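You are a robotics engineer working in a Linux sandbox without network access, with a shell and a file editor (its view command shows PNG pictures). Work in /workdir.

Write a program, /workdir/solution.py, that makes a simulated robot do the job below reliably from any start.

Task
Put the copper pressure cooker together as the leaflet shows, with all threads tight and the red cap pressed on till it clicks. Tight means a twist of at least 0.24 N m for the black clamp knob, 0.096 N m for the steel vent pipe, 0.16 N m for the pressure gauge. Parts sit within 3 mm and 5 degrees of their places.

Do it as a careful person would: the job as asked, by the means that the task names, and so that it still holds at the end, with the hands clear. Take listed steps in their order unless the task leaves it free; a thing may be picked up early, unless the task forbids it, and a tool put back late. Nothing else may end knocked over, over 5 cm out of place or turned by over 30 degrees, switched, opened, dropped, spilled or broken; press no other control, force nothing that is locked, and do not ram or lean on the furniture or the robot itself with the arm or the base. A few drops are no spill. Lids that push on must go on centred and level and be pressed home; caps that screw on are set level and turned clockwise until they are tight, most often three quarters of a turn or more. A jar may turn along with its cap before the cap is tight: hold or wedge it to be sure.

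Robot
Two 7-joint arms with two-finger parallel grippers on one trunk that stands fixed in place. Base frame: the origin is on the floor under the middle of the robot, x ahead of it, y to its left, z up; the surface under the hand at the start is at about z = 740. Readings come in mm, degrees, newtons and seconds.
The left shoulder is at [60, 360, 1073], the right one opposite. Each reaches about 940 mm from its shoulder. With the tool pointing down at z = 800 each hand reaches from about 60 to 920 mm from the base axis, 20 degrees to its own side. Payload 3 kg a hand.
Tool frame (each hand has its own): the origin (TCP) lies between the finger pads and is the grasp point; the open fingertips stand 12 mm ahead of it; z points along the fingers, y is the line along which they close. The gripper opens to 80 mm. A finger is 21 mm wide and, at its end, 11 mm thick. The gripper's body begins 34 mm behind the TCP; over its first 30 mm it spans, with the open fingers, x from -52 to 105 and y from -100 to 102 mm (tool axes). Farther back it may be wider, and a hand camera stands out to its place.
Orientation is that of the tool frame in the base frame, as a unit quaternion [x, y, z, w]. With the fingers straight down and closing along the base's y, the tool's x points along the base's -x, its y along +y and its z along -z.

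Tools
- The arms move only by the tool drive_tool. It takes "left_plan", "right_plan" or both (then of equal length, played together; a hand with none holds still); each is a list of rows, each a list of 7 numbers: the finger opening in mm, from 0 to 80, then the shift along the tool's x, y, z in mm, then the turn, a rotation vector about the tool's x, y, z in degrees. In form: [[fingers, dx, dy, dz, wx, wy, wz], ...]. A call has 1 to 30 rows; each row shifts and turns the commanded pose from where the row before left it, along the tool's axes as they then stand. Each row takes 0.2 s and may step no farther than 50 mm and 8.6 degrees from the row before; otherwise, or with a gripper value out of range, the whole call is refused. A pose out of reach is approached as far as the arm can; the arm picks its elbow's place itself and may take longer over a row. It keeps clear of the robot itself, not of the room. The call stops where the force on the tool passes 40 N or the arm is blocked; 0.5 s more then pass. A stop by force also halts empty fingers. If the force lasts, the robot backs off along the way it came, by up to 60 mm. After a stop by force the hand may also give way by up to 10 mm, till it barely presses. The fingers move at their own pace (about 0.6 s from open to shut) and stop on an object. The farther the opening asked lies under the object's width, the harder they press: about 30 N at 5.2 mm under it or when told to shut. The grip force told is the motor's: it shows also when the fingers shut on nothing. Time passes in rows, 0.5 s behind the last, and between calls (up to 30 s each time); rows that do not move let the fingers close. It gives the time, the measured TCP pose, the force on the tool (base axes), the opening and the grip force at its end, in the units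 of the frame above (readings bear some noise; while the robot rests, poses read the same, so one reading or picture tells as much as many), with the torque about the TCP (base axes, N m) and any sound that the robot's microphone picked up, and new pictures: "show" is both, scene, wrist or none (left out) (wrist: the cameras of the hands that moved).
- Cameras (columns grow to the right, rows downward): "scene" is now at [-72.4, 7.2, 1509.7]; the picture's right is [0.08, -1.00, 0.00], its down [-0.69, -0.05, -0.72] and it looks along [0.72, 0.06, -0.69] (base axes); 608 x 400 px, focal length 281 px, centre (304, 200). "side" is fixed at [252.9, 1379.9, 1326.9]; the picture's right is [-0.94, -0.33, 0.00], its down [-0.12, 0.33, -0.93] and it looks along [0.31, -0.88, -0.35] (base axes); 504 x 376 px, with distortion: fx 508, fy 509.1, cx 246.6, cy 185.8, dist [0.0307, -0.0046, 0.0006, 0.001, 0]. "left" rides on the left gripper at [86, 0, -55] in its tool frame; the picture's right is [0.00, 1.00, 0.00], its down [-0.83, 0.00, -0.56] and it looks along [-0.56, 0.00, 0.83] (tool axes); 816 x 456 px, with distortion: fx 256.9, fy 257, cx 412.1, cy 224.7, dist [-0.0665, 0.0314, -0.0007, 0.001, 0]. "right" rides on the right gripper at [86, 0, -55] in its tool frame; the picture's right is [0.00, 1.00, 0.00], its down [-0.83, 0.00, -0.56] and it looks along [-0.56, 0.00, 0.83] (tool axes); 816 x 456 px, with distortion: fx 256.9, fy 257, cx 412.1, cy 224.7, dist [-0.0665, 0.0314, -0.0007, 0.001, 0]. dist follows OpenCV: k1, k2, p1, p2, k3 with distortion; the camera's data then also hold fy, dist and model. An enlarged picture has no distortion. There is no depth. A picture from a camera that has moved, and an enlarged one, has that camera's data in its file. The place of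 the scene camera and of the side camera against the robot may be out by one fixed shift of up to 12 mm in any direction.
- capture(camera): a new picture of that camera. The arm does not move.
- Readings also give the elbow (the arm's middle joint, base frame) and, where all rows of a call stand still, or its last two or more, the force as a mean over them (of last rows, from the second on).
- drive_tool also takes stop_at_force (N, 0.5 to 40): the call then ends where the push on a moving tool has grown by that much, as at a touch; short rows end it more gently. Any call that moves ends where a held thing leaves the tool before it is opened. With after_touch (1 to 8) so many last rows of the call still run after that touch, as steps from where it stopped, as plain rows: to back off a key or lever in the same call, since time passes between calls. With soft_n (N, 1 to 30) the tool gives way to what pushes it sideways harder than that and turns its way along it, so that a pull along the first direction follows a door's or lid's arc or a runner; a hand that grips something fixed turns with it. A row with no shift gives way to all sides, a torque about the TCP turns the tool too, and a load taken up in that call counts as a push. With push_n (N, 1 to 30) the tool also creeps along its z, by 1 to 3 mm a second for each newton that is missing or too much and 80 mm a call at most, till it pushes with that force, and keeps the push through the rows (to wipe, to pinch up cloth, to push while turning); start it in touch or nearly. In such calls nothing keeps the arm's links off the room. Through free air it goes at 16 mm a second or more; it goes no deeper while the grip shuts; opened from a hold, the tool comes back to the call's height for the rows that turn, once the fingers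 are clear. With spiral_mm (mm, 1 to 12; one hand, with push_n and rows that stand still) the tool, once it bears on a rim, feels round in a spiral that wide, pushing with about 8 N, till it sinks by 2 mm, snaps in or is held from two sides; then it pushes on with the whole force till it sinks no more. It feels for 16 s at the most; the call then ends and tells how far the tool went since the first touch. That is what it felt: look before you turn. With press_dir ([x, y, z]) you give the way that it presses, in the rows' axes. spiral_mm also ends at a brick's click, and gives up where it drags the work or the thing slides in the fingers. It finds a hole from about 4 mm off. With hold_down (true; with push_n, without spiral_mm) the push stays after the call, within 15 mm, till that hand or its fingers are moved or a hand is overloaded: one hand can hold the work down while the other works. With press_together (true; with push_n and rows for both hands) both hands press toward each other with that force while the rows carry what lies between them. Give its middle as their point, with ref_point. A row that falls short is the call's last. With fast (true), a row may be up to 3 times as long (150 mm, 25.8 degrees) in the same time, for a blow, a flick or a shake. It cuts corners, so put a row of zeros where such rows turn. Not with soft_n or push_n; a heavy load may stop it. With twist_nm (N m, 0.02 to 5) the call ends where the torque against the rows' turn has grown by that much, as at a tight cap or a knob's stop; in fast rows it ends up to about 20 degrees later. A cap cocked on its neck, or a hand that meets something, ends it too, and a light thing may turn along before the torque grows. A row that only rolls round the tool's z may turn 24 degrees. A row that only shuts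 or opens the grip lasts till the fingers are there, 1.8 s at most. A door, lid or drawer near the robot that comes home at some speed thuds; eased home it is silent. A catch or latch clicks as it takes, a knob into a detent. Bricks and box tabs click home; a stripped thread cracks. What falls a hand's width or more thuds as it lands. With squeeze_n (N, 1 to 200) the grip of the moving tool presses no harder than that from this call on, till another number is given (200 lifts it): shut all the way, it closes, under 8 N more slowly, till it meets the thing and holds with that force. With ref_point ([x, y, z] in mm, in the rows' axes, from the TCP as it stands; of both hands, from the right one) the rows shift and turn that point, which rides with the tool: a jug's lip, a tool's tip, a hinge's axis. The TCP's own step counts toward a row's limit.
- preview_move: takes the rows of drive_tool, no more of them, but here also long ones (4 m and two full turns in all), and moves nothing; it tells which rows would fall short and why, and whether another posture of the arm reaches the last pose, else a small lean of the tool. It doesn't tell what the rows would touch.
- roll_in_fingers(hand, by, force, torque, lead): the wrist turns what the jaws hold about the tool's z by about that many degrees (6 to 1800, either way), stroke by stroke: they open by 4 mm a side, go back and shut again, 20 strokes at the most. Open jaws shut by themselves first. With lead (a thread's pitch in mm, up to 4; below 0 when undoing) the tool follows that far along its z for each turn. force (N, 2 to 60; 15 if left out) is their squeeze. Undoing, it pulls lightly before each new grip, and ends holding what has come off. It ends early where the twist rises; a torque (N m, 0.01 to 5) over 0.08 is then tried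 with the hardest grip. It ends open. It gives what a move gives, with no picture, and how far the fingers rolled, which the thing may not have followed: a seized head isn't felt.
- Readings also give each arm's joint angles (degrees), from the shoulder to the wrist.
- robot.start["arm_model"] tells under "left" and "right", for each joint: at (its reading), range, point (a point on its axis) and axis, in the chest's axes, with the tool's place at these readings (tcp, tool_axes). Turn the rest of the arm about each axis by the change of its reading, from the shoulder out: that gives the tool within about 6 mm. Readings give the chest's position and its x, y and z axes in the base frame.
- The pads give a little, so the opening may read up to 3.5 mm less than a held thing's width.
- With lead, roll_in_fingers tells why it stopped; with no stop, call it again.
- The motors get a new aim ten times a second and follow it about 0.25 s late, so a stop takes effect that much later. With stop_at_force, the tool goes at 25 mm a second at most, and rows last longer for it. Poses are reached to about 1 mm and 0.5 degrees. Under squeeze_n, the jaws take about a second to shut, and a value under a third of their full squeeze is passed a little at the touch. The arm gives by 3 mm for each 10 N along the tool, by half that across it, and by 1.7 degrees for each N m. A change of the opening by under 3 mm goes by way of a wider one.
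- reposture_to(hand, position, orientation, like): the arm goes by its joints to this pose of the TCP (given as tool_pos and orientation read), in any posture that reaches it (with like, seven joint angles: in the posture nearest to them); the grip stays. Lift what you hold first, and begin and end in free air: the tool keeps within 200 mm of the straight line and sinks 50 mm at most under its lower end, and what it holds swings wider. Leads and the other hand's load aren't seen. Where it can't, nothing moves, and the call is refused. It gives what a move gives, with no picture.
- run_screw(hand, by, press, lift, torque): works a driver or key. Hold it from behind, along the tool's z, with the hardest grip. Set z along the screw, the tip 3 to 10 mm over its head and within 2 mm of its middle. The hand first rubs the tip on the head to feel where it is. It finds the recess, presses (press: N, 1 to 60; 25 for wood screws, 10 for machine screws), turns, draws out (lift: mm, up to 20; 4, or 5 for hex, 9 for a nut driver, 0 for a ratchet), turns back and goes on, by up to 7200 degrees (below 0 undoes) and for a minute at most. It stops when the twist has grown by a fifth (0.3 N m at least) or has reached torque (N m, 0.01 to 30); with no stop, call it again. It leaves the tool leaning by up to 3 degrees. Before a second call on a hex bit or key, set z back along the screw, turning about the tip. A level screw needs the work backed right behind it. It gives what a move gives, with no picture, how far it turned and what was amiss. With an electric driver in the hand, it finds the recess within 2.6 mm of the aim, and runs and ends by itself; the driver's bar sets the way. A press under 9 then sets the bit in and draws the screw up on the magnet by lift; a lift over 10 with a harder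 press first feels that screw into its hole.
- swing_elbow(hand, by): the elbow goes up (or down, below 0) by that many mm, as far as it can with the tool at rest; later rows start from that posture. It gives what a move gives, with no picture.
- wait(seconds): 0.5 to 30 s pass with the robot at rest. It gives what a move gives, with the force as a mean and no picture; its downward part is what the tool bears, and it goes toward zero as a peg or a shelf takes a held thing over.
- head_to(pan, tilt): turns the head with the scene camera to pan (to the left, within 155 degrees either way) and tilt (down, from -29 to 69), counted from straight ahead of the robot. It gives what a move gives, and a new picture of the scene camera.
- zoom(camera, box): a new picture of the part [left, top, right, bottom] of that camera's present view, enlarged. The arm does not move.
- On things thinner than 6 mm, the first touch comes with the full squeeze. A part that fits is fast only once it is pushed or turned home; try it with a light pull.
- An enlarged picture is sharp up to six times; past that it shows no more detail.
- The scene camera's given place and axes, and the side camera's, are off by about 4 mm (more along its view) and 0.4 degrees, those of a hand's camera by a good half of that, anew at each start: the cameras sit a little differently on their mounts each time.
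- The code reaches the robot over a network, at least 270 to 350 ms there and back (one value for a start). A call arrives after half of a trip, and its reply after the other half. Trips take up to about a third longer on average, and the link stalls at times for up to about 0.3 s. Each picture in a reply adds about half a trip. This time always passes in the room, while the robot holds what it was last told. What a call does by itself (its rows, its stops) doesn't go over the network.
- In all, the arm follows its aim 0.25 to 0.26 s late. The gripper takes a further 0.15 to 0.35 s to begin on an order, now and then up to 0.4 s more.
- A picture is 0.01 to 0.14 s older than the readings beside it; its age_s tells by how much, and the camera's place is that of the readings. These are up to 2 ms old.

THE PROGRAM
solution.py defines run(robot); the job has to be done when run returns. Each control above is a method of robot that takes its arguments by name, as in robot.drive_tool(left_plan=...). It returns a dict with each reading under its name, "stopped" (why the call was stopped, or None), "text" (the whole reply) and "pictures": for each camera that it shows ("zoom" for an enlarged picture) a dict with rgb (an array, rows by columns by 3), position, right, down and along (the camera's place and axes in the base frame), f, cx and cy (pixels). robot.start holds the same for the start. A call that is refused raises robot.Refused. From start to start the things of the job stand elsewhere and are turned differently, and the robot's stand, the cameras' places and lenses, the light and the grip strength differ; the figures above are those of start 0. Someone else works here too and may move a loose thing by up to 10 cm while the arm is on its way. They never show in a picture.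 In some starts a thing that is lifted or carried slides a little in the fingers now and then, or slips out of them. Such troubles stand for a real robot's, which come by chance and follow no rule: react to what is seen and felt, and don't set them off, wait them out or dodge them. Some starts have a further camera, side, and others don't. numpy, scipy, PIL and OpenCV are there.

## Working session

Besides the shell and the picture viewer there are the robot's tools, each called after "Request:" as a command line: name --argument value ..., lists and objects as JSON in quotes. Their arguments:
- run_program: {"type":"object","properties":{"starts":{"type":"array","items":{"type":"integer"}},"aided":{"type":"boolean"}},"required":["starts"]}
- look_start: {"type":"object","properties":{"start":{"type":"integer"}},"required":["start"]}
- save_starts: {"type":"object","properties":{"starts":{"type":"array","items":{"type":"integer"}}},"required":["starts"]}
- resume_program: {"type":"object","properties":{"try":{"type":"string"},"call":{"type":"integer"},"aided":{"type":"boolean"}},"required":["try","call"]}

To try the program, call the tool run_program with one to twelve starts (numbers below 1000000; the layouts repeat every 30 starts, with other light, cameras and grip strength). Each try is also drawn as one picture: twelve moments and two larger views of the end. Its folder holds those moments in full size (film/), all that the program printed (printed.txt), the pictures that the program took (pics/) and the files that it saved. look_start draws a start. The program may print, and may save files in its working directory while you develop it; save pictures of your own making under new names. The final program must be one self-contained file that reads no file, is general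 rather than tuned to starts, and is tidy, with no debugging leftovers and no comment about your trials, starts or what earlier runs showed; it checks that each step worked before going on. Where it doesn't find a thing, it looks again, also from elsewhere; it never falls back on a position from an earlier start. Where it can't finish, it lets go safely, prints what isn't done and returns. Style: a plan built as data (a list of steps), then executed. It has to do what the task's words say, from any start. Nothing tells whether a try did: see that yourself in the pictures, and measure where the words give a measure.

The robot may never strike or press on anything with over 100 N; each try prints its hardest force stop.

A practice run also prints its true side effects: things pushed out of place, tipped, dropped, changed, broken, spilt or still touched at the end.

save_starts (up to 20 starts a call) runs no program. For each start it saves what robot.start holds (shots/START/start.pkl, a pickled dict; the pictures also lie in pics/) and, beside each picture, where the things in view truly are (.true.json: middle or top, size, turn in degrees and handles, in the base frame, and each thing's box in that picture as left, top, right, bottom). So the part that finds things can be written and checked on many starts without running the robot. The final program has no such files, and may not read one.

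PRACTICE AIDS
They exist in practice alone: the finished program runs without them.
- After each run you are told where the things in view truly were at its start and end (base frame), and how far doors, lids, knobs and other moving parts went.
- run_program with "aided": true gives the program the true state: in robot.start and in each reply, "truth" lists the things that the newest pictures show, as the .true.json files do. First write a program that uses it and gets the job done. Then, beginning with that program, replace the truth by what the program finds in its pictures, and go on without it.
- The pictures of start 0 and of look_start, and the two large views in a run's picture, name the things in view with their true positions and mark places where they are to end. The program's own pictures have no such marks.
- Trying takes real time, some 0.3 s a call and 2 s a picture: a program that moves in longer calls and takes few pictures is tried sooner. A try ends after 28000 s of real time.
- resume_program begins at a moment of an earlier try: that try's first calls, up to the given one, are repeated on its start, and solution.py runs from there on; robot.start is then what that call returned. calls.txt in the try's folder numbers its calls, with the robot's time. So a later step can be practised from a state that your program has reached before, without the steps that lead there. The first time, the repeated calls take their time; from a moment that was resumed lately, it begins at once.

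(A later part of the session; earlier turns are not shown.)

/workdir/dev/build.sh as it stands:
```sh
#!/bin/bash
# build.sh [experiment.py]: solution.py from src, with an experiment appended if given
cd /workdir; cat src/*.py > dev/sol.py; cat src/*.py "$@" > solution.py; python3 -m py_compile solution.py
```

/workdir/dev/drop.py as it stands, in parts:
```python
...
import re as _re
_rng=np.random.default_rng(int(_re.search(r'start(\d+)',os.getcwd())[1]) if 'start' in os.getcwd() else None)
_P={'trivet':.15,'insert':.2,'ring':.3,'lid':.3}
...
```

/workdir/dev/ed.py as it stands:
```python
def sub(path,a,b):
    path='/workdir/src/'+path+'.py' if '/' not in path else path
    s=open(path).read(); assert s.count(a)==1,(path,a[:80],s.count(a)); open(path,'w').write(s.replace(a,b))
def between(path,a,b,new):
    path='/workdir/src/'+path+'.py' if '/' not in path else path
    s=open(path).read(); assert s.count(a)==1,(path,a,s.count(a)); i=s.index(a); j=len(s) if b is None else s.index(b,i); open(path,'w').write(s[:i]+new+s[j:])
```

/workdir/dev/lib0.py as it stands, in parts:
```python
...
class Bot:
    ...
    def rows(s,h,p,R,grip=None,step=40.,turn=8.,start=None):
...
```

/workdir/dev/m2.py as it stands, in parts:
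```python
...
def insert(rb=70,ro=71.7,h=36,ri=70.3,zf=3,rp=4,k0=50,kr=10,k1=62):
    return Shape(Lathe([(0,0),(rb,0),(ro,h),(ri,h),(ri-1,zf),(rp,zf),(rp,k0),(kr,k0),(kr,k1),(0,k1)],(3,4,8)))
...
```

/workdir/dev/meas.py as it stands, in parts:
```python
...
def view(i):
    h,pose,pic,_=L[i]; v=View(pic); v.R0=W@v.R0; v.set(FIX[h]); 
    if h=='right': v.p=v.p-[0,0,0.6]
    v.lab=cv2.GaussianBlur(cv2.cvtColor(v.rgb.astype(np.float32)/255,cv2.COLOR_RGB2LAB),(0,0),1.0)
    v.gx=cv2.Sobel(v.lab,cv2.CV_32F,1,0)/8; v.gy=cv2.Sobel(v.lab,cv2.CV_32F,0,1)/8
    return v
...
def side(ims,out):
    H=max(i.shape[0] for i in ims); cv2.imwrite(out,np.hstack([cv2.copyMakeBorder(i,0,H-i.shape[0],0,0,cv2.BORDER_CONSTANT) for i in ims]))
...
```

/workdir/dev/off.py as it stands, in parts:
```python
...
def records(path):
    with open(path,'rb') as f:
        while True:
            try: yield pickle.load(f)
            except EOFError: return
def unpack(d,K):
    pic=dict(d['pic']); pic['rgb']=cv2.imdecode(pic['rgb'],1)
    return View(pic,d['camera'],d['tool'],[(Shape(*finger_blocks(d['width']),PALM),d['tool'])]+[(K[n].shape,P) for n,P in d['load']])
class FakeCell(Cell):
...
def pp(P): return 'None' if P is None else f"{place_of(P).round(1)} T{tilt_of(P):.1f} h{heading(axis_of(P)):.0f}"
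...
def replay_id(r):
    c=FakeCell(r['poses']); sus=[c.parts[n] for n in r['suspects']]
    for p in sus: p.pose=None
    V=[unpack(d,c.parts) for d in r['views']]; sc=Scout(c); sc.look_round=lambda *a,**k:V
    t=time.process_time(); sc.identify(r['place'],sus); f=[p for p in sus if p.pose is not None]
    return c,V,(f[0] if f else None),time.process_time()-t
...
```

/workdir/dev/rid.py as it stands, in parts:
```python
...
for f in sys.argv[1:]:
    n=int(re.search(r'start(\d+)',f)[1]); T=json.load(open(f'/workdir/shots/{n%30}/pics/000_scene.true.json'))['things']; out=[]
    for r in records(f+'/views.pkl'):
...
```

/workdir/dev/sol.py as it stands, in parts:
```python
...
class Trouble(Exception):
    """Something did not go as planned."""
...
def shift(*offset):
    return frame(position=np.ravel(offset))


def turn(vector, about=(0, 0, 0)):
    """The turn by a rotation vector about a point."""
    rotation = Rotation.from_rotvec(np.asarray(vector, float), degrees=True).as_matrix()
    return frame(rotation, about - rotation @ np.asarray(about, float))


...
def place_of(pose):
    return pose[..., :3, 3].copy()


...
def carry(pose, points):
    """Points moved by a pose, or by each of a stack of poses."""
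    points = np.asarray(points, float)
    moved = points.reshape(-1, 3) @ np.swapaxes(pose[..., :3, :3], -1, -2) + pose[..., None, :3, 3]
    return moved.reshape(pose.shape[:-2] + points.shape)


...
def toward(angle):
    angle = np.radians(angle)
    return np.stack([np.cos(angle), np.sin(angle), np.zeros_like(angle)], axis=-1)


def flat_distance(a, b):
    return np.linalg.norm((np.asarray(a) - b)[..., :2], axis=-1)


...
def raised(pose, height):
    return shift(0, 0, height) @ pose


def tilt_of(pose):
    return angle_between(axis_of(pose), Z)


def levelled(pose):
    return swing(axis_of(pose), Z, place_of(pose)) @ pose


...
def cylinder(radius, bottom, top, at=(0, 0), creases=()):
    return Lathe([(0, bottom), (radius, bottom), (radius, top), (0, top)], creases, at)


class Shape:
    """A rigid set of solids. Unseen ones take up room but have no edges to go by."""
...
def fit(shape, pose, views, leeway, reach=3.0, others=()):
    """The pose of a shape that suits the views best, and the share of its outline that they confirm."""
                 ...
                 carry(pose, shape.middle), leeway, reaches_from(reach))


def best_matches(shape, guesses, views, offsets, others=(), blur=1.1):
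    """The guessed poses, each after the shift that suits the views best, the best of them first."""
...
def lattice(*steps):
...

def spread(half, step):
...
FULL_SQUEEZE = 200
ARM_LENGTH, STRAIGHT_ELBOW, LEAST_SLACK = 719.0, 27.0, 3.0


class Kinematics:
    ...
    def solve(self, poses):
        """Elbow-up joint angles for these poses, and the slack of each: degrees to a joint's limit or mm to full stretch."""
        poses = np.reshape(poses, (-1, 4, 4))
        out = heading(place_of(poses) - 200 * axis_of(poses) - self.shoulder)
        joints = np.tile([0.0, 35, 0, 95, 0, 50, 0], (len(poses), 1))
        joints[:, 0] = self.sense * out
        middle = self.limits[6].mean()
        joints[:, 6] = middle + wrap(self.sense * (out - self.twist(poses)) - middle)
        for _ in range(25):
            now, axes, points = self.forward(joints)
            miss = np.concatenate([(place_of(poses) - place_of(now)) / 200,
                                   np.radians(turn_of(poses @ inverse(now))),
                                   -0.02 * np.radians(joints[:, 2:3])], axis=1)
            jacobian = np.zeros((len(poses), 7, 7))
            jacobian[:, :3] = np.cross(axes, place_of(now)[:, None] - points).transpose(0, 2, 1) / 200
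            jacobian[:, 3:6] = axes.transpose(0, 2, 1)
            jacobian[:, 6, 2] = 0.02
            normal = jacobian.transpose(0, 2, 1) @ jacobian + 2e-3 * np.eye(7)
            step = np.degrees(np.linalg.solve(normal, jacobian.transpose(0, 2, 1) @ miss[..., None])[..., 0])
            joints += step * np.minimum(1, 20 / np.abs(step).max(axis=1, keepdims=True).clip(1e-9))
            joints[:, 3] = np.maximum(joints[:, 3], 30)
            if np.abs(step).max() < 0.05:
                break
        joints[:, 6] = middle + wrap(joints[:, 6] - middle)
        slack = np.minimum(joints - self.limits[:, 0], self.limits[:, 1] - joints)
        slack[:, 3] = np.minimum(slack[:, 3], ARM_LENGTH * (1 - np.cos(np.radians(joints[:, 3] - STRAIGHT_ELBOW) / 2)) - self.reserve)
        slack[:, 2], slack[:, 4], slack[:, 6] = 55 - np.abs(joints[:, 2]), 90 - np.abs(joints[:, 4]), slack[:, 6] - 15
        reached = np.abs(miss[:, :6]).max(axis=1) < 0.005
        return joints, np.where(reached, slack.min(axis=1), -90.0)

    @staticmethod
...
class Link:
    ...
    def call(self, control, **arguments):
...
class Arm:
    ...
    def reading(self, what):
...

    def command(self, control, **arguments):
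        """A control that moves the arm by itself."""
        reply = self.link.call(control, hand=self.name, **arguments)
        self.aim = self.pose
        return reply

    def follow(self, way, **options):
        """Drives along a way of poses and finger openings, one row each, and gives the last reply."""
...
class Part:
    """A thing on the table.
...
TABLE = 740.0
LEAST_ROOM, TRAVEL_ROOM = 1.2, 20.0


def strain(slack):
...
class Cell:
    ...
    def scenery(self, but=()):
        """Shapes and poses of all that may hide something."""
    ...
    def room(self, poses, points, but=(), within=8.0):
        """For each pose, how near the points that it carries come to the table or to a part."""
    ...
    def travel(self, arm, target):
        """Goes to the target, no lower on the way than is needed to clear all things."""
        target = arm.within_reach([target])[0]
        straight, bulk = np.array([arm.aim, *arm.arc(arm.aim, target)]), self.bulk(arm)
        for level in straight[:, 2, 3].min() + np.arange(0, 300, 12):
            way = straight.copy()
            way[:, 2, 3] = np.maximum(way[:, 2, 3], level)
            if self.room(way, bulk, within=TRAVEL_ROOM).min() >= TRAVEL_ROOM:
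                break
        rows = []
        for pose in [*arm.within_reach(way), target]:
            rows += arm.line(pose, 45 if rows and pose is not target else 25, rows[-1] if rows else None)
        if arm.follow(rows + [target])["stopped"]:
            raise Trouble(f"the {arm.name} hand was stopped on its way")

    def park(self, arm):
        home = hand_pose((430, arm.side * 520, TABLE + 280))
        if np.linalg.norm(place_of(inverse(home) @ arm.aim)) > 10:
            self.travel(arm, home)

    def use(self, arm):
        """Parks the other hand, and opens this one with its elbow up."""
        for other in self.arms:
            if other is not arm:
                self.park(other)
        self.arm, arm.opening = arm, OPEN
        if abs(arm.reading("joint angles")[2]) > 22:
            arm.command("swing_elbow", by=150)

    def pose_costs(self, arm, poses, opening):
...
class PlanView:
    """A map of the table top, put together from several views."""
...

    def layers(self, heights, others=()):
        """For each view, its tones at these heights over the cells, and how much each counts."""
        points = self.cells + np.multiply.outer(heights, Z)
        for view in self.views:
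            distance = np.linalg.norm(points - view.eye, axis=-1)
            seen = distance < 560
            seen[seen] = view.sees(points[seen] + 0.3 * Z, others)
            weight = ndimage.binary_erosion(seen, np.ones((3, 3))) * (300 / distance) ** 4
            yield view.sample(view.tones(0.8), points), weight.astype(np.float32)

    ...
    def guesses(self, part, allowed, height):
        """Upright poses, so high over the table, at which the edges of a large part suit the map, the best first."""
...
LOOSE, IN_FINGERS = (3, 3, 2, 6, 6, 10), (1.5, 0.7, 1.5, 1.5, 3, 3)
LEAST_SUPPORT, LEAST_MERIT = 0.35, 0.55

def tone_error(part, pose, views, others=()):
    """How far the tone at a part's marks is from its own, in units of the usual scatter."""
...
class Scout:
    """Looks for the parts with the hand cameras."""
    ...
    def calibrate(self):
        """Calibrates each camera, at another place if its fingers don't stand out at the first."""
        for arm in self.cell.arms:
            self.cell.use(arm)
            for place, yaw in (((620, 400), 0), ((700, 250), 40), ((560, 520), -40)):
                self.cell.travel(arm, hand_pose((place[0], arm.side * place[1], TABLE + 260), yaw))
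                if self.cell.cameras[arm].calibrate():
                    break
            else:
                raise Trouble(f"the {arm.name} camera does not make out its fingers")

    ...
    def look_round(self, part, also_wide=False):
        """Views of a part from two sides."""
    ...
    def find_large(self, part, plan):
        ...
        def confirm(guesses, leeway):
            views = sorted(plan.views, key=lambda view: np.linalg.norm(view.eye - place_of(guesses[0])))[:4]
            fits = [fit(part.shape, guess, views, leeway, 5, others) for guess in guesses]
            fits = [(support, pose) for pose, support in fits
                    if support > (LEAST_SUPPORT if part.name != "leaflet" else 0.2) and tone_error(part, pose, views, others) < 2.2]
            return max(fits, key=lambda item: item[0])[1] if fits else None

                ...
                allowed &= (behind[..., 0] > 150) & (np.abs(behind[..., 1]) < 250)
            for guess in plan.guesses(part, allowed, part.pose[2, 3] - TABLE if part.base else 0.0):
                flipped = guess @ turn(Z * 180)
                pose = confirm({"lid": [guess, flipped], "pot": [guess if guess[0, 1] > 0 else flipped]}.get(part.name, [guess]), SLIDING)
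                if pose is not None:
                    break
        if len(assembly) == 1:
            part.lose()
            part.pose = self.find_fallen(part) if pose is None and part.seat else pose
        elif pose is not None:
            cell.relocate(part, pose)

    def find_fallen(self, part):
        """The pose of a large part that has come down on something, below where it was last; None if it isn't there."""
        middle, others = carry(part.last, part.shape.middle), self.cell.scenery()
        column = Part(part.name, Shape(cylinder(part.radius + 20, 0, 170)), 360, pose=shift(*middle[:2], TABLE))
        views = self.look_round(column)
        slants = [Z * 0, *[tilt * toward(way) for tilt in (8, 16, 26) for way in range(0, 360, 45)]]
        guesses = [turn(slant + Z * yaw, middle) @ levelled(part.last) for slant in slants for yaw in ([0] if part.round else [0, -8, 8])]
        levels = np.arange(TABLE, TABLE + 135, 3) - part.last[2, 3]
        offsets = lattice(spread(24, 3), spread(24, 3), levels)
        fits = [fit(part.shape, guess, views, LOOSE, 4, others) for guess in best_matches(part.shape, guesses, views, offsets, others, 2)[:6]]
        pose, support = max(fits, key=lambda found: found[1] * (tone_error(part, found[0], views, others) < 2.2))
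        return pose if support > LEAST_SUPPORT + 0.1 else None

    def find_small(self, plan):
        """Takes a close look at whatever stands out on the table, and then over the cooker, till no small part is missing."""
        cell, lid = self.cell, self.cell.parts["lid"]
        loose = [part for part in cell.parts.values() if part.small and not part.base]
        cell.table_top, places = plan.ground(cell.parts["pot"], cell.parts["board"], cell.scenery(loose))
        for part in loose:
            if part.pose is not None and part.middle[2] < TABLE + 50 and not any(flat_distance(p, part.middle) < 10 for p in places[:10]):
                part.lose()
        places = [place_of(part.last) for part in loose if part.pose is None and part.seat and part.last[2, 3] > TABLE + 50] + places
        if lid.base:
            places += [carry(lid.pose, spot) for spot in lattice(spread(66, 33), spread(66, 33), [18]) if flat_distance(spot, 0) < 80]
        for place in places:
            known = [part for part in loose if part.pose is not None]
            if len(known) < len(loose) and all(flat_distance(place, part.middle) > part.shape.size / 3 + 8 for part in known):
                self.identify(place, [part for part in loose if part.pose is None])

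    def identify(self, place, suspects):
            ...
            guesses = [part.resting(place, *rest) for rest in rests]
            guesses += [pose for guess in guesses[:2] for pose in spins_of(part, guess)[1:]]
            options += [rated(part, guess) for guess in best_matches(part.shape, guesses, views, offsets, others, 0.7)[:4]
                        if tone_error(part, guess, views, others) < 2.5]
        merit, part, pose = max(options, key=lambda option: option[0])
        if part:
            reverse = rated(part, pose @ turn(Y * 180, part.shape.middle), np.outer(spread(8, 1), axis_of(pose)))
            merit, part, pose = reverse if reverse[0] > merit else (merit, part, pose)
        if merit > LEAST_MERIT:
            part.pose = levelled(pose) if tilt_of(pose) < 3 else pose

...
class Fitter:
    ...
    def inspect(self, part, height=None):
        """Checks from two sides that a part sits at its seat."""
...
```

View /workdir/start0/pics/000_side.png

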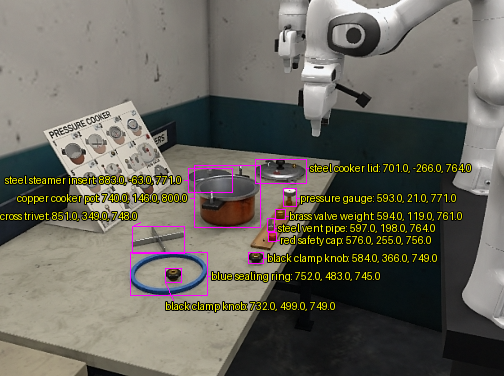

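```bash
cd /workdir/dev; cp -r ../src ../src_ctx8; python3 - <<'E'
from ed import *
sub('d_arm','''ARM_LENGTH, STRAIGHT_ELBOW, LEAST_SLACK = 719.0, 27.0, 3.0
''','''ARM_LENGTH, STRAIGHT_ELBOW, LEAST_SLACK = 719.0, 27.0, 3.0
FARTHEST_ACROSS = 235.0
''')
sub('d_arm','''        reached = np.abs(miss[:, :6]).max(axis=1) < 0.005
        return joints, np.where(reached, slack.min(axis=1), -90.0)
''','''        across = -np.sign(self.shoulder[1]) * carry(poses, [Z * 0, Z * -200])[..., 1]
        slack = np.c_[slack, (FARTHEST_ACROSS - across) / 5]
        reached = np.abs(miss[:, :6]).max(axis=1) < 0.005
        return joints, np.where(reached, slack.min(axis=1), -90.0)
''')
sub('d_arm','''    def command(self, control, **arguments):
        """A control that moves the arm by itself."""
        reply = self.link.call(control, hand=self.name, **arguments)
        self.aim = self.pose
        return reply
''','''    def raise_elbow(self):
        """Brings the elbow back over the arm if it has wandered to one side."""
        if abs(self.reading("joint angles")[2]) > 20:
            self.link.call("swing_elbow", hand=self.name, by=150)
            self.aim = self.pose
''')
sub('g_cell','''        if arm.follow(rows + [target])["stopped"]:
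            raise Trouble(f"the {arm.name} hand was stopped on its way")
''','''        folding = np.argmax(np.r_[arm.kinematics.solve(rows)[0][:, 1] < FOLDED, True])
        for stretch in (rows[:folding], rows[folding:]):
            if stretch:
                arm.raise_elbow()
                if arm.follow(stretch + stretch[-1:])["stopped"]:
                    raise Trouble(f"the {arm.name} hand was stopped on its way")
''')
sub('g_cell','''        """Goes to the target, no lower on the way than is needed to clear all things."""
''','''        """Goes to the target, high enough on the way to clear all things.

        The elbow is raised before the arm folds up, where it would else swing out into the room.
        """
''')
sub('g_cell','''LEAST_ROOM, TRAVEL_ROOM = 1.2, 20.0
''','''LEAST_ROOM, TRAVEL_ROOM = 1.2, 20.0
FOLDED = 25.0
''')
sub('g_cell','arm.side * 520, TABLE + 280','arm.side * 450, TABLE + 280')
sub('g_cell','''        """Parks the other hand, and opens this one with its elbow up."""''','''        """Parks the other hand and opens this one."""''')
sub('g_cell','''        if abs(arm.reading("joint angles")[2]) > 22:
            arm.command("swing_elbow", by=150)
''','')
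sub('i_scout','((560, 520), -40)','((560, 430), -40)')
E
grep -n "command(" ../src/*.py; cd ..; grep -h "swing_elbow" runs/029*/calls.txt | wc -l; grep -h "swing_elbow" runs/029*/log.txt | cut -d'!' -f2 | sort | uniq -c
```

```text
96
     67  swing_elbow ['left hand out of reach, approached as far as the arm can: row 1']
     29  swing_elbow ['right hand out of reach, approached as far as the arm can: row 1']
```

```bash
cd /workdir; grep -E "FORCED|TROUBLE|fallen|large ring|move ring|heard" runs/030_start30/log.txt | cut -c1-230 | head -30; cat runs/030_start30/printed.txt | cut -c1-200 | head; python3 - <<'E'
import sys; sys.path.insert(0,'/workdir/dev')
from off import *
for r in records('runs/030_start30/views.pkl'):
    if r['tag'] in('survey',): 
        T=r['truth']; T=T['things'] if isinstance(T,dict) else T
        print(r['tag'],r['n'],[(t['name'],t['centre'],t['tilt']) for t in T if 'ring' in t['name']])
E
```

```text
[44s c27 cpu12]   large ring [751.2 483.3 739.6] T0.1 y0.0
[214s c57 cpu139]   TROUBLE the trivet is not where it was
[249s c77 cpu141]   large ring [751.5 483.1 739.7] T0.1 y0.0
[439s c160 cpu206]   move ring l0/0d2(3) w9 at [740.1 145.5 829.8]
[473s c173 cpu207]   FORCED DROP ring [744.2 344.6 890.9] T0.4 y-11.7
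[473s c173 cpu207]   TROUBLE the left hand was stopped on its way
[506s c192 cpu210]   large ring [744.8 343.2 739.9] T0.2 y-0.0
[528s c197 cpu228]   move ring l0/0d2(3) w9 at [740.  145.5 830. ]
[562s c209 cpu229]    ! drive_tool ['heard: thud', 'stopped in row 10 (left hand): the held thing left the tool; the commanded pose is now the measured one']
[562s c209 cpu229]   TROUBLE the left hand was stopped on its way
[596s c228 cpu232]   large ring [705.7 344.  740. ] T0.2 y0.0
[596s c228 cpu244]   move ring l0/0d2(5) w9 at [740.  145.7 830.1]
[639s c242 cpu245]   TROUBLE the left hand was stopped on its way
[689s c267 cpu261]   fallen ring None 
[689s c267 cpu261]   large ring None
[896s c332 cpu348]   fallen ring None 
[896s c332 cpu348]   large ring None
[1025s c380 cpu388]   fallen ring None 
[1025s c380 cpu388]   large ring None
mount trivet: the trivet is not where it was.
mount ring: the left hand was stopped on its way.
mount ring: the left hand was stopped on its way.
mount ring: the left hand was stopped on its way.
mount ring: not found: ring.
mount ring: not found: ring.
mount ring: not found: ring.
Not done: mount ring; mount lid; mount first knob; screw first knob; mount second knob; screw second knob; screw first knob; screw second knob; screw first knob; mount vent pipe; screw vent pipe; moun
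survey 52 [('blue sealing ring', [752.0, 483.0, 745.0], 0)]
survey 77 [('blue sealing ring', [752.0, 483.0, 745.0], 0)]
survey 197 [('blue sealing ring', [745.0, 343.0, 745.0], 0)]
survey 228 [('blue sealing ring', [706.0, 344.0, 745.0], 0)]
survey 307 [('blue sealing ring', [655.0, 303.0, 789.0], 31)]
survey 356 [('blue sealing ring', [655.0, 303.0, 789.0], 31)]
survey 417 [('blue sealing ring', [655.0, 303.0, 789.0], 31)]
```

View /workdir/runs/030_start30/film.png

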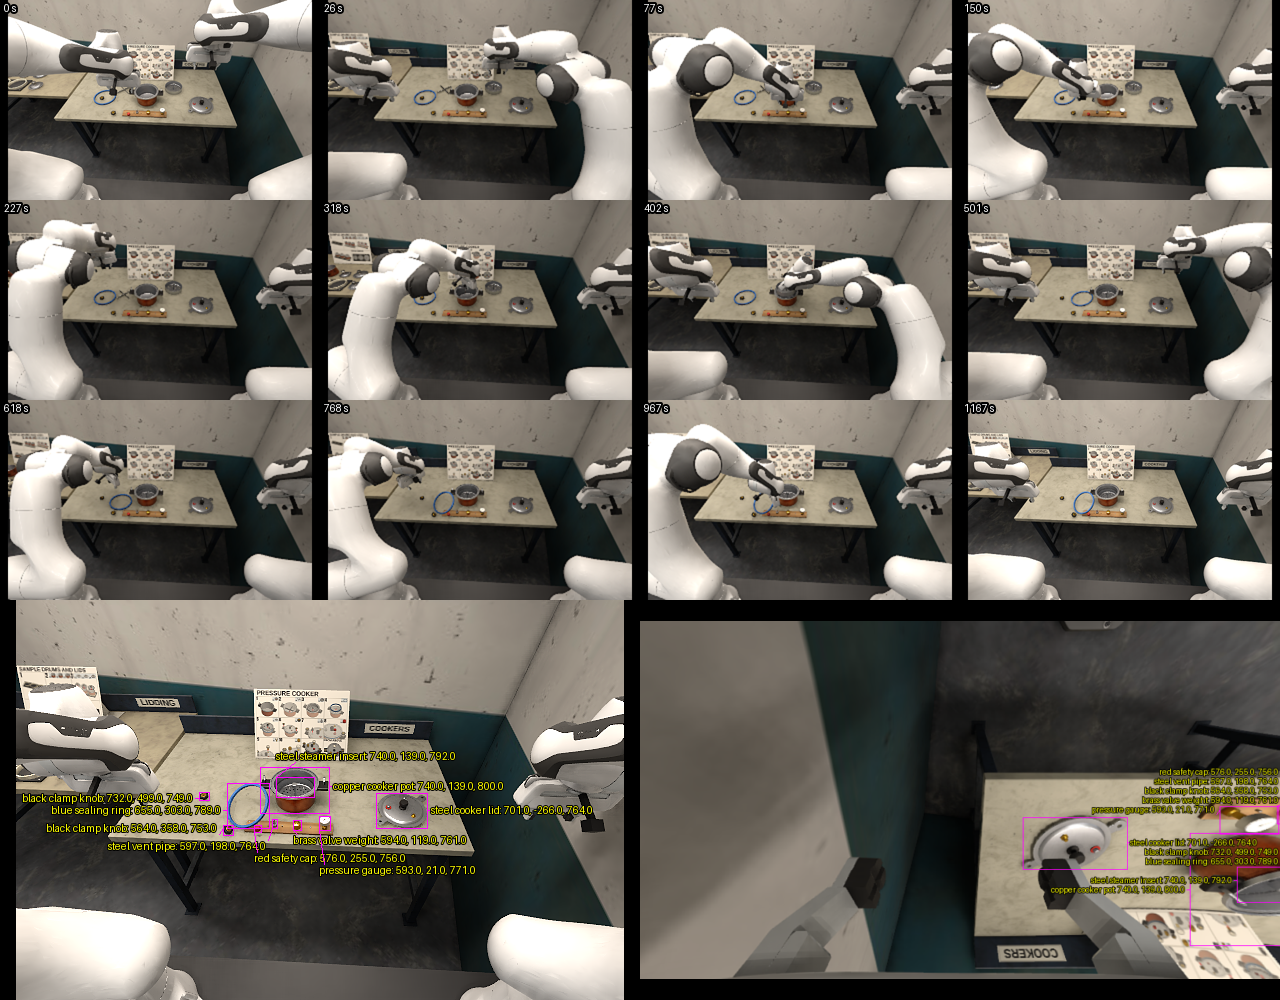

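```bash
cd /workdir/dev; python3 - <<'E'
from ed import *
between('i_scout','    def find_fallen(self, part):','    def find_small(self, plan):','''    def find_fallen(self, part, plan):
        """The pose of a large part that has come down on something, or leans on it, near where it was last; or None."""
        middle, others = carry(part.last, part.shape.middle), self.cell.scenery()

        def slanted(tilts, step):
            return [turn(tilt * toward(way) + Z * yaw, middle) @ levelled(part.last)
                    for tilt in tilts for way in np.arange(0, 360, step if tilt else 360) for yaw in ([0] if part.round else [0, -8, 8])]

        def search(guesses, views, offsets, blur):
            fits = [fit(part.shape, guess, views, LOOSE, 2 * blur, others)
                    for guess in best_matches(part.shape, guesses, views, offsets, others, blur)[:6]]
            return max(((support * (tone_error(part, pose, views, others) < 2.2), pose) for pose, support in fits), key=lambda found: found[0])

        column = Part(part.name, Shape(cylinder(part.radius + 20, 0, 170)), 360, pose=shift(*middle[:2], TABLE))
        levels = np.arange(TABLE, TABLE + 135, 3) - part.last[2, 3]
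        support, pose = search(slanted((0, 8, 16, 26), 45), self.look_round(column), lattice(spread(24, 3), spread(24, 3), levels), 2)
        if support < SURE_SUPPORT:
            leaning = [raised(guess, TABLE - carry(guess, part.points)[:, 2].min()) for guess in slanted(range(8, 60, 8), 20)]
            support, pose = search(leaning, plan.nearest(middle), lattice(spread(130, 5), spread(130, 5), [0]), 4)
        return pose if support >= SURE_SUPPORT else None

''')
sub('i_scout','self.find_fallen(part) if','self.find_fallen(part, plan) if')
sub('i_scout','''            views = sorted(plan.views, key=lambda view: np.linalg.norm(view.eye - place_of(guesses[0])))[:4]
''','''            views = plan.nearest(place_of(guesses[0]))
''')
sub('i_scout','LEAST_SUPPORT, LEAST_MERIT = 0.35, 0.55','LEAST_SUPPORT, SURE_SUPPORT, LEAST_MERIT = 0.35, 0.45, 0.55')
sub('h_plan_view','''    def layers(self, heights, others=()):''','''    def nearest(self, place):
        """The views that were taken nearest to a place."""
        return sorted(self.views, key=lambda view: np.linalg.norm(view.eye - place))[:4]

    def layers(self, heights, others=()):''')
E
./build.sh; cat > /tmp/t.py <<'E'
import sys; sys.path.insert(0,'/workdir/dev')
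from off import *
for r in records('/workdir/runs/030_start30/views.pkl'):
    if r['tag']=='survey' and r['n']>300:
        c=FakeCell(r['poses']); V=[unpack(d,c.parts) for d in r['views']]; sc=Scout(c); sc.look_round=lambda *a,**k:V[:1]
        p=c.parts['ring']; p.pose=None; p.last=shift(706,344,770); t=time.process_time()
        P=sc.find_fallen(p,PlanView(V)); print(r['n'],pp(P),None if P is None else (carry(P,p.shape.middle),fit(p.shape,P,PlanView(V).nearest(place_of(P)),[.05]*6,.7,c.scenery())[1]),time.process_time()-t,flush=True)
E
python3 /tmp/t.py
```

```text
307 [656.4 300.7 784.2] T31.3 h141 (array([654.38, 302.25, 788.42]), 0.8028290271759033) 98.476141443
356 [656.5 300.7 784.1] T31.2 h141 (array([654.5 , 302.29, 788.3 ]), 0.8462522625923157) 65.98565945000001
417 [656.2 300.5 784.1] T31.2 h141 (array([654.26, 302.12, 788.25]), 0.8147861957550049) 75.278775816
```

```bash
cd /workdir/dev; python3 - <<'E'
from ed import *
sub('i_scout','slanted(range(8, 60, 8), 20)','slanted(range(10, 60, 9), 24)')
sub('i_scout','lattice(spread(130, 5), spread(130, 5), [0]), 4)','lattice(spread(126, 6), spread(126, 6), [0]), 4)')
sub('i_scout','''        places = [place_of(part.last) for part in loose if part.pose is None and part.seat and part.last[2, 3] > TABLE + 50] + places
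''','''        places = [place_of(part.seat.pose(cell.parts[part.seat.base], part.seat.rest))
                  for part in loose if part.pose is None and part.seat and part.last[2, 3] > TABLE + 50] + places
''')
E
./build.sh; cat data.py | head -20; cat > merits.py <<'E'
# merits of all identify records against the truth
import sys; sys.path.insert(0,'/workdir/dev')
from off import *
import inspect,textwrap,sol,re,json
src=textwrap.dedent(inspect.getsource(Scout.identify)).replace("    if merit > LEAST_MERIT:","    RES.update(merit=merit,part=part,pose=pose,options=options)\n    if merit > LEAST_MERIT:")
sol.RES=RES={}; exec(src,sol.__dict__); Scout.identify=sol.identify
for f in sys.argv[1:]:
    n=int(re.search(r'start(\d+)',f)[1]); T0=json.load(open(f'/workdir/shots/{n%30}/pics/000_scene.true.json'))['things']
    for r in records(f+'/views.pkl'):
        if r['tag']!='identify' or 'vent pipe' not in r['suspects']: continue
        T=r.get('truth') or T0; T=T['things'] if isinstance(T,dict) else T
        t0=min(T,key=lambda t:flat_distance(np.array(t['centre']),r['place'])); near=flat_distance(np.array(t0['centre']),r['place'])<20
        if near and 'pipe' not in t0['name'] and 'lid' not in t0['name']: continue
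        r['suspects']=['vent pipe']; RES.clear(); c,V,p,t=replay_id(r)
        if RES.get('part') is None: print(f.split('/')[-1],r['n'],t0['name'] if near else '-','none',flush=True); continue
        p=RES['part']; m=carry(RES['pose'],p.shape.middle*Z)
        print(f.split('/')[-1],r['n'],t0['name'] if near else '-',f"merit {RES['merit']:.2f} tone {tone_error(p,RES['pose'],V,c.scenery([p])):.1f} T{tilt_of(RES['pose']):.0f}/{t0['tilt']} err {np.linalg.norm(m-t0['centre']):.1f}",flush=True)
E
cd ..; (timeout 560 python3 dev/merits.py runs/029* > /tmp/m1.txt &  timeout 560 python3 dev/merits.py runs/030* > /tmp/m2.txt; wait); cat /tmp/m1.txt /tmp/m2.txt
```

```text
import sys,pickle; sys.path.insert(0,'/workdir/dev')
from sol import *
np.set_printoptions(precision=2, suppress=True, linewidth=200)
NOM=frame(Rotation.from_euler('xyz',[-34.2,0,90],degrees=True).as_matrix(),[85.6,0,-54.4])
MOUNTS=pickle.load(open('/workdir/dev/mounts.pkl','rb'))
def told(pic):
    return frame(Rotation.from_matrix(np.array([pic['right'],pic['down'],pic['along']]).T).as_matrix(),pic['position'])@inverse(NOM)
def tools(E):
    d=np.median([np.r_[turn_of(e['pose']@inverse(told(e['pic']))),place_of(e['pose'])-place_of(told(e['pic']))] for e in E],0)
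    for e in E:
        t=told(e['pic']); e['tool']=shift(d[3:])@turn(d[:3],place_of(t))@t
    return d
def load6(s):
    D=pickle.load(open(f'/workdir/runs/006_start{s}/log.pkl','rb'))
    for h in ('left','right'): tools([e for e in D['log'] if e['hand']==h])
    return D
def grid(ims,cols,out,sc=1):
    ims=[cv2.resize(i,None,fx=sc,fy=sc,interpolation=cv2.INTER_AREA if sc<1 else cv2.INTER_CUBIC) if sc!=1 else i for i in ims]
    H=max(i.shape[0] for i in ims); W=max(i.shape[1] for i in ims); rows=-(-len(ims)//cols)
    g=np.zeros((rows*H,cols*W,3),np.uint8)
029_start10 52 steel vent pipe merit 0.65 tone 0.4 T0/0 err 0.6
029_start11 51 steel vent pipe merit 0.63 tone 0.2 T1/0 err 0.5
029_start12 51 steel vent pipe merit 0.68 tone 0.4 T1/0 err 0.6
029_start13 47 steel vent pipe merit 0.60 tone 0.3 T1/0 err 0.8
029_start14 52 steel vent pipe merit 0.72 tone 0.6 T0/0 err 0.6
029_start15 52 steel vent pipe merit 0.58 tone 0.2 T1/0 err 0.4
029_start16 53 steel vent pipe merit 0.57 tone 0.2 T1/0 err 0.6
029_start37 53 steel vent pipe merit 0.63 tone 0.5 T1/0 err 0.2
029_start8 53 steel vent pipe merit 0.64 tone 0.2 T0/0 err 0.4
029_start9 50 steel vent pipe merit 0.67 tone 0.5 T0/0 err 0.5
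030_start18 44 steel vent pipe merit 0.83 tone 0.7 T0/0 err 0.8
030_start19 51 steel vent pipe merit 0.65 tone 0.1 T1/0 err 0.4
030_start30 48 steel vent pipe merit 0.83 tone 0.8 T0/0 err 0.7
030_start30 336 - merit 0.36 tone 0.2 T94/44 err 63.2
030_start30 340 - merit 0.28 tone 0.2 T111/44 err 24.0
030_start30 344 - merit 0.27 tone 0.8 T94/44 err 51.4
030_start30 348 - merit 0.29 tone 0.2 T105/44 err 84.6
030_start30 352 - merit 0.26 tone 0.4 T116/31 err 90.0
030_start30 356 steel vent pipe merit 0.84 tone 0.6 T0/0 err 0.5
030_start31 47 steel vent pipe merit 0.59 tone 0.5 T0/0 err 0.3
030_start31 572 steel vent pipe merit 0.01 tone 0.4 T110/0 err 130.8
030_start31 576 steel vent pipe merit 0.61 tone 0.9 T1/0 err 0.6
030_start31 599 steel vent pipe merit 0.69 tone 0.8 T0/0 err 0.7
030_start31 623 steel vent pipe merit 0.62 tone 1.0 T1/0 err 0.9
030_start31 646 steel vent pipe merit 0.70 tone 0.7 T1/0 err 0.8
030_start31 669 steel vent pipe merit 0.61 tone 1.0 T1/0 err 0.9
030_start32 51 steel vent pipe merit 0.68 tone 0.5 T1/0 err 0.5
030_start33 52 steel vent pipe merit 0.57 tone 0.3 T0/0 err 0.5
030_start33 597 steel vent pipe none
030_start33 601 steel vent pipe merit 0.55 tone 0.3 T0/0 err 0.8
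030_start33 607 - none
030_start33 612 - merit 0.18 tone 0.3 T24/0 err 189.1
030_start33 616 - merit 0.15 tone 1.4 T2/0 err 52.9
030_start33 620 - merit 0.16 tone 1.3 T1/0 err 48.1
030_start33 624 - merit 0.17 tone 1.0 T110/0 err 54.7
030_start33 628 - merit 0.07 tone 1.4 T84/0 err 90.2
030_start33 632 - merit 0.22 tone 0.7 T176/0 err 78.8
030_start33 636 - merit 0.27 tone 0.9 T177/0 err 82.1
030_start33 640 - merit 0.21 tone 0.6 T175/0 err 42.8
030_start33 644 - merit 0.21 tone 0.5 T95/0 err 52.7
030_start33 649 - merit 0.13 tone 1.1 T89/0 err 127.3
030_start33 653 - merit 0.27 tone 0.6 T179/0 err 118.3
030_start33 657 steel cooker lid merit 0.39 tone 0.9 T86/0 err 3.0
030_start33 661 - merit 0.19 tone 0.5 T107/0 err 44.9
030_start33 665 - merit 0.22 tone 0.4 T107/0 err 60.7
030_start33 669 - merit 0.23 tone 0.9 T177/0 err 134.1
030_start33 673 - merit 0.34 tone 0.5 T4/0 err 124.1
030_start33 678 - merit 0.31 tone 0.8 T179/0 err 73.2
030_start33 682 - merit 0.25 tone 0.6 T110/0 err 67.1
030_start33 686 - merit 0.22 tone 0.6 T28/0 err 52.9
030_start33 690 - merit 0.34 tone 0.4 T30/0 err 69.6
030_start33 694 - merit 0.20 tone 0.6 T106/0 err 62.9
030_start33 698 - merit 0.21 tone 0.7 T110/0 err 70.6
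030_start33 722 steel vent pipe none
030_start33 726 steel vent pipe merit 0.59 tone 0.3 T1/0 err 0.8
030_start34 52 steel vent pipe merit 0.67 tone 0.2 T1/0 err 0.4
030_start35 54 steel vent pipe merit 0.64 tone 0.4 T0/0 err 0.5
030_start36 52 steel vent pipe merit 0.63 tone 0.6 T1/0 err 0.7
030_start47 51 steel vent pipe merit 0.66 tone 0.1 T1/0 err 0.7
```

```bash
cd /workdir; cat > dev/merits2.py <<'E'
# best false merits at places where nothing loose is
import sys; sys.path.insert(0,'/workdir/dev')
from off import *
import inspect,textwrap,sol,re,json
src=textwrap.dedent(inspect.getsource(Scout.identify)).replace("    if merit > LEAST_MERIT:","    RES.update(merit=merit,part=part,pose=pose,options=options)\n    if merit > LEAST_MERIT:")
sol.RES=RES={}; exec(src,sol.__dict__); Scout.identify=sol.identify
for f in sys.argv[1:]:
    for r in records(f+'/views.pkl'):
        if r['tag']!='identify' or not r.get('truth'): continue
        T=r['truth']; T=T['things'] if isinstance(T,dict) else T
        T=[t for t in T if t['name'].split()[-1] in ('knob','pipe','cap','gauge','weight')]
        if T and min(flat_distance(np.array(t['centre']),r['place']) for t in T)<40: continue
        r['suspects']=['first knob','vent pipe','cap','gauge','weight']; RES.clear(); c,V,p,t=replay_id(r); best={}
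        for m,p,P in RES.get('options',[]):
            if p: best[p.name[:3]]=max(best.get(p.name[:3],-1),m-p.shape.size/400)
        print(f.split('/')[-1],r['n'],r['place'].round(),{k:round(float(v),2) for k,v in best.items()},flush=True)
E
(timeout 500 python3 dev/merits2.py runs/030_start33 > /tmp/m1.txt &  timeout 500 python3 dev/merits2.py runs/030_start3[0-24-6] runs/030_start[14]* > /tmp/m2.txt; wait); cat /tmp/m1.txt /tmp/m2.txt | cut -c1-150
```

```text
030_start33 612 [558. 105. 740.] {'wei': -0.26, 'gau': 0.04, 'ven': 0.08, 'fir': -0.02}
030_start33 616 [712.  72. 852.] {'gau': 0.07, 'ven': 0.05, 'fir': -0.33}
030_start33 620 [745.  70. 852.] {'gau': 0.08, 'ven': 0.05, 'fir': -0.19}
030_start33 624 [777.  69. 852.] {'gau': 0.09, 'ven': 0.07, 'fir': -0.23}
030_start33 628 [677.  40. 852.] {'gau': 0.09, 'ven': -0.04, 'fir': -0.52}
030_start33 632 [710.  39. 852.] {'gau': 0.06, 'ven': 0.12, 'fir': -0.11}
030_start33 636 [743.  37. 852.] {'gau': 0.07, 'ven': 0.17, 'fir': 0.02}
030_start33 640 [776.  36. 852.] {'gau': 0.09, 'ven': 0.11, 'fir': -0.16}
030_start33 644 [809.  35. 852.] {'gau': 0.1, 'ven': 0.11, 'fir': -0.09}
030_start33 649 [676.   7. 852.] {'gau': 0.04, 'ven': 0.03, 'fir': -0.32}
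030_start33 653 [709.   6. 852.] {'gau': 0.12, 'ven': 0.16, 'fir': -0.11}
030_start33 657 [742.   4. 852.] {'gau': -0.09, 'ven': 0.28, 'fir': 0.31}
030_start33 661 [775.   3. 852.] {'gau': 0.02, 'ven': 0.08, 'fir': -0.13}
030_start33 665 [808.   2. 852.] {'gau': 0.03, 'ven': 0.12, 'fir': -0.13}
030_start33 669 [675. -26. 852.] {'gau': 0.05, 'ven': 0.13, 'fir': -0.48}
030_start33 673 [708. -27. 852.] {'gau': 0.08, 'cap': 0.0, 'ven': 0.24, 'fir': -0.13}
030_start33 678 [741. -28. 852.] {'gau': 0.07, 'ven': 0.21, 'fir': -0.19}
030_start33 682 [774. -30. 852.] {'gau': 0.06, 'ven': 0.14, 'fir': -0.23}
030_start33 686 [807. -31. 852.] {'gau': 0.02, 'ven': 0.12, 'fir': -0.16}
030_start33 690 [706. -60. 853.] {'gau': 0.07, 'ven': 0.23, 'fir': -0.1}
030_start33 694 [739. -61. 853.] {'gau': 0.1, 'ven': 0.09, 'fir': -0.21}
030_start33 698 [772. -63. 853.] {'gau': 0.07, 'ven': 0.1, 'fir': -0.32}
030_start33 987 [ 623. -104.  910.] {'gau': -0.18, 'ven': -0.19, 'fir': -0.42}
030_start33 1167 [610. 150. 748.] {'wei': -0.31, 'gau': 0.04, 'ven': 0.09, 'fir': -0.24}
030_start33 1171 [558. 105. 740.] {'wei': -0.28, 'gau': 0.04, 'ven': 0.09, 'fir': -0.1}
030_start33 1175 [ 578. -140.  748.] {'wei': -0.35, 'gau': 0.09, 'ven': 0.12, 'fir': -0.09}
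030_start33 1188 [778.  68. 852.] {'gau': 0.02, 'ven': 0.07, 'fir': -0.24}
030_start33 1213 [676.   8. 852.] {'gau': 0.11, 'ven': 0.03, 'fir': -0.3}
030_start33 1217 [709.   6. 852.] {'gau': 0.1, 'ven': 0.17, 'fir': -0.16}
030_start30 287 [585. 312. 740.] {'wei': -0.15, 'gau': 0.15, 'ven': 0.27, 'fir': 0.1}
030_start30 295 [615. 360. 740.] {'gau': 0.12, 'ven': 0.14, 'fir': 0.04}
030_start30 299 [635. 375. 740.] {'gau': 0.11, 'ven': 0.15, 'fir': -0.01}
030_start30 303 [658. 380. 740.] {'gau': 0.11, 'ven': 0.15, 'fir': 0.05}
030_start30 336 [585. 312. 740.] {'wei': -0.17, 'gau': 0.12, 'ven': 0.25, 'fir': 0.1}
030_start30 344 [610. 355. 740.] {'gau': 0.14, 'ven': 0.16, 'fir': 0.05}
030_start30 348 [630. 368. 740.] {'gau': 0.14, 'ven': 0.19, 'fir': -0.02}
030_start30 352 [652. 378. 740.] {'gau': 0.1, 'ven': 0.16, 'fir': 0.02}
030_start30 396 [585. 310. 740.] {'wei': -0.22, 'gau': 0.14, 'ven': 0.28, 'fir': 0.07}
030_start30 404 [618. 362. 740.] {'gau': 0.12, 'ven': 0.1, 'fir': 0.06}
030_start30 408 [638. 375. 740.] {'gau': 0.11, 'ven': 0.16, 'fir': -0.03}
030_start30 412 [660. 382. 740.] {'gau': 0.09, 'ven': 0.14, 'fir': -0.01}
030_start32 972 [698.  73. 859.] {'gau': -0.21, 'ven': -0.24, 'fir': -0.45}
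030_start35 382 [610.  80. 748.] {'wei': -0.19, 'gau': -0.02, 'ven': 0.07, 'fir': -0.11}
030_start35 390 [558.  35. 740.] {'gau': 0.06, 'ven': 0.06, 'fir': 0.01}
030_start35 402 [ 730. -152.  740.] {'gau': -0.01, 'ven': -0.0, 'fir': 0.2}
030_start36 974 [680. 117. 899.] {'gau': -0.16, 'ven': -0.19, 'fir': -0.43}
030_start36 978 [592. 210. 740.] {'wei': -0.4, 'gau': 0.1, 'ven': 0.15, 'fir': -0.12}
030_start36 983 [645. 255. 748.] {'wei': -0.27, 'gau': -0.03, 'ven': 0.04, 'fir': -0.05}
030_start36 987 [612. -35. 748.] {'wei': -0.31, 'gau': 0.09, 'ven': 0.2, 'fir': -0.17}
030_start36 999 [809. 174. 851.] {'gau': 0.07, 'ven': 0.04, 'fir': -0.32}
030_start36 1024 [709. 110. 852.] {'gau': 0.05, 'ven': 0.03, 'fir': -0.32}
030_start36 1028 [742. 109. 852.] {'gau': 0.1, 'ven': 0.15, 'fir': -0.15}
030_start36 1033 [775. 109. 851.] {'gau': -0.02, 'ven': 0.33, 'fir': 0.35}
030_start36 1073 [807.  42. 851.] {'gau': 0.03, 'ven': 0.11, 'fir': -0.24}
030_start36 1097 [680. 117. 899.] {'gau': -0.21, 'ven': -0.2, 'fir': -0.55}
```

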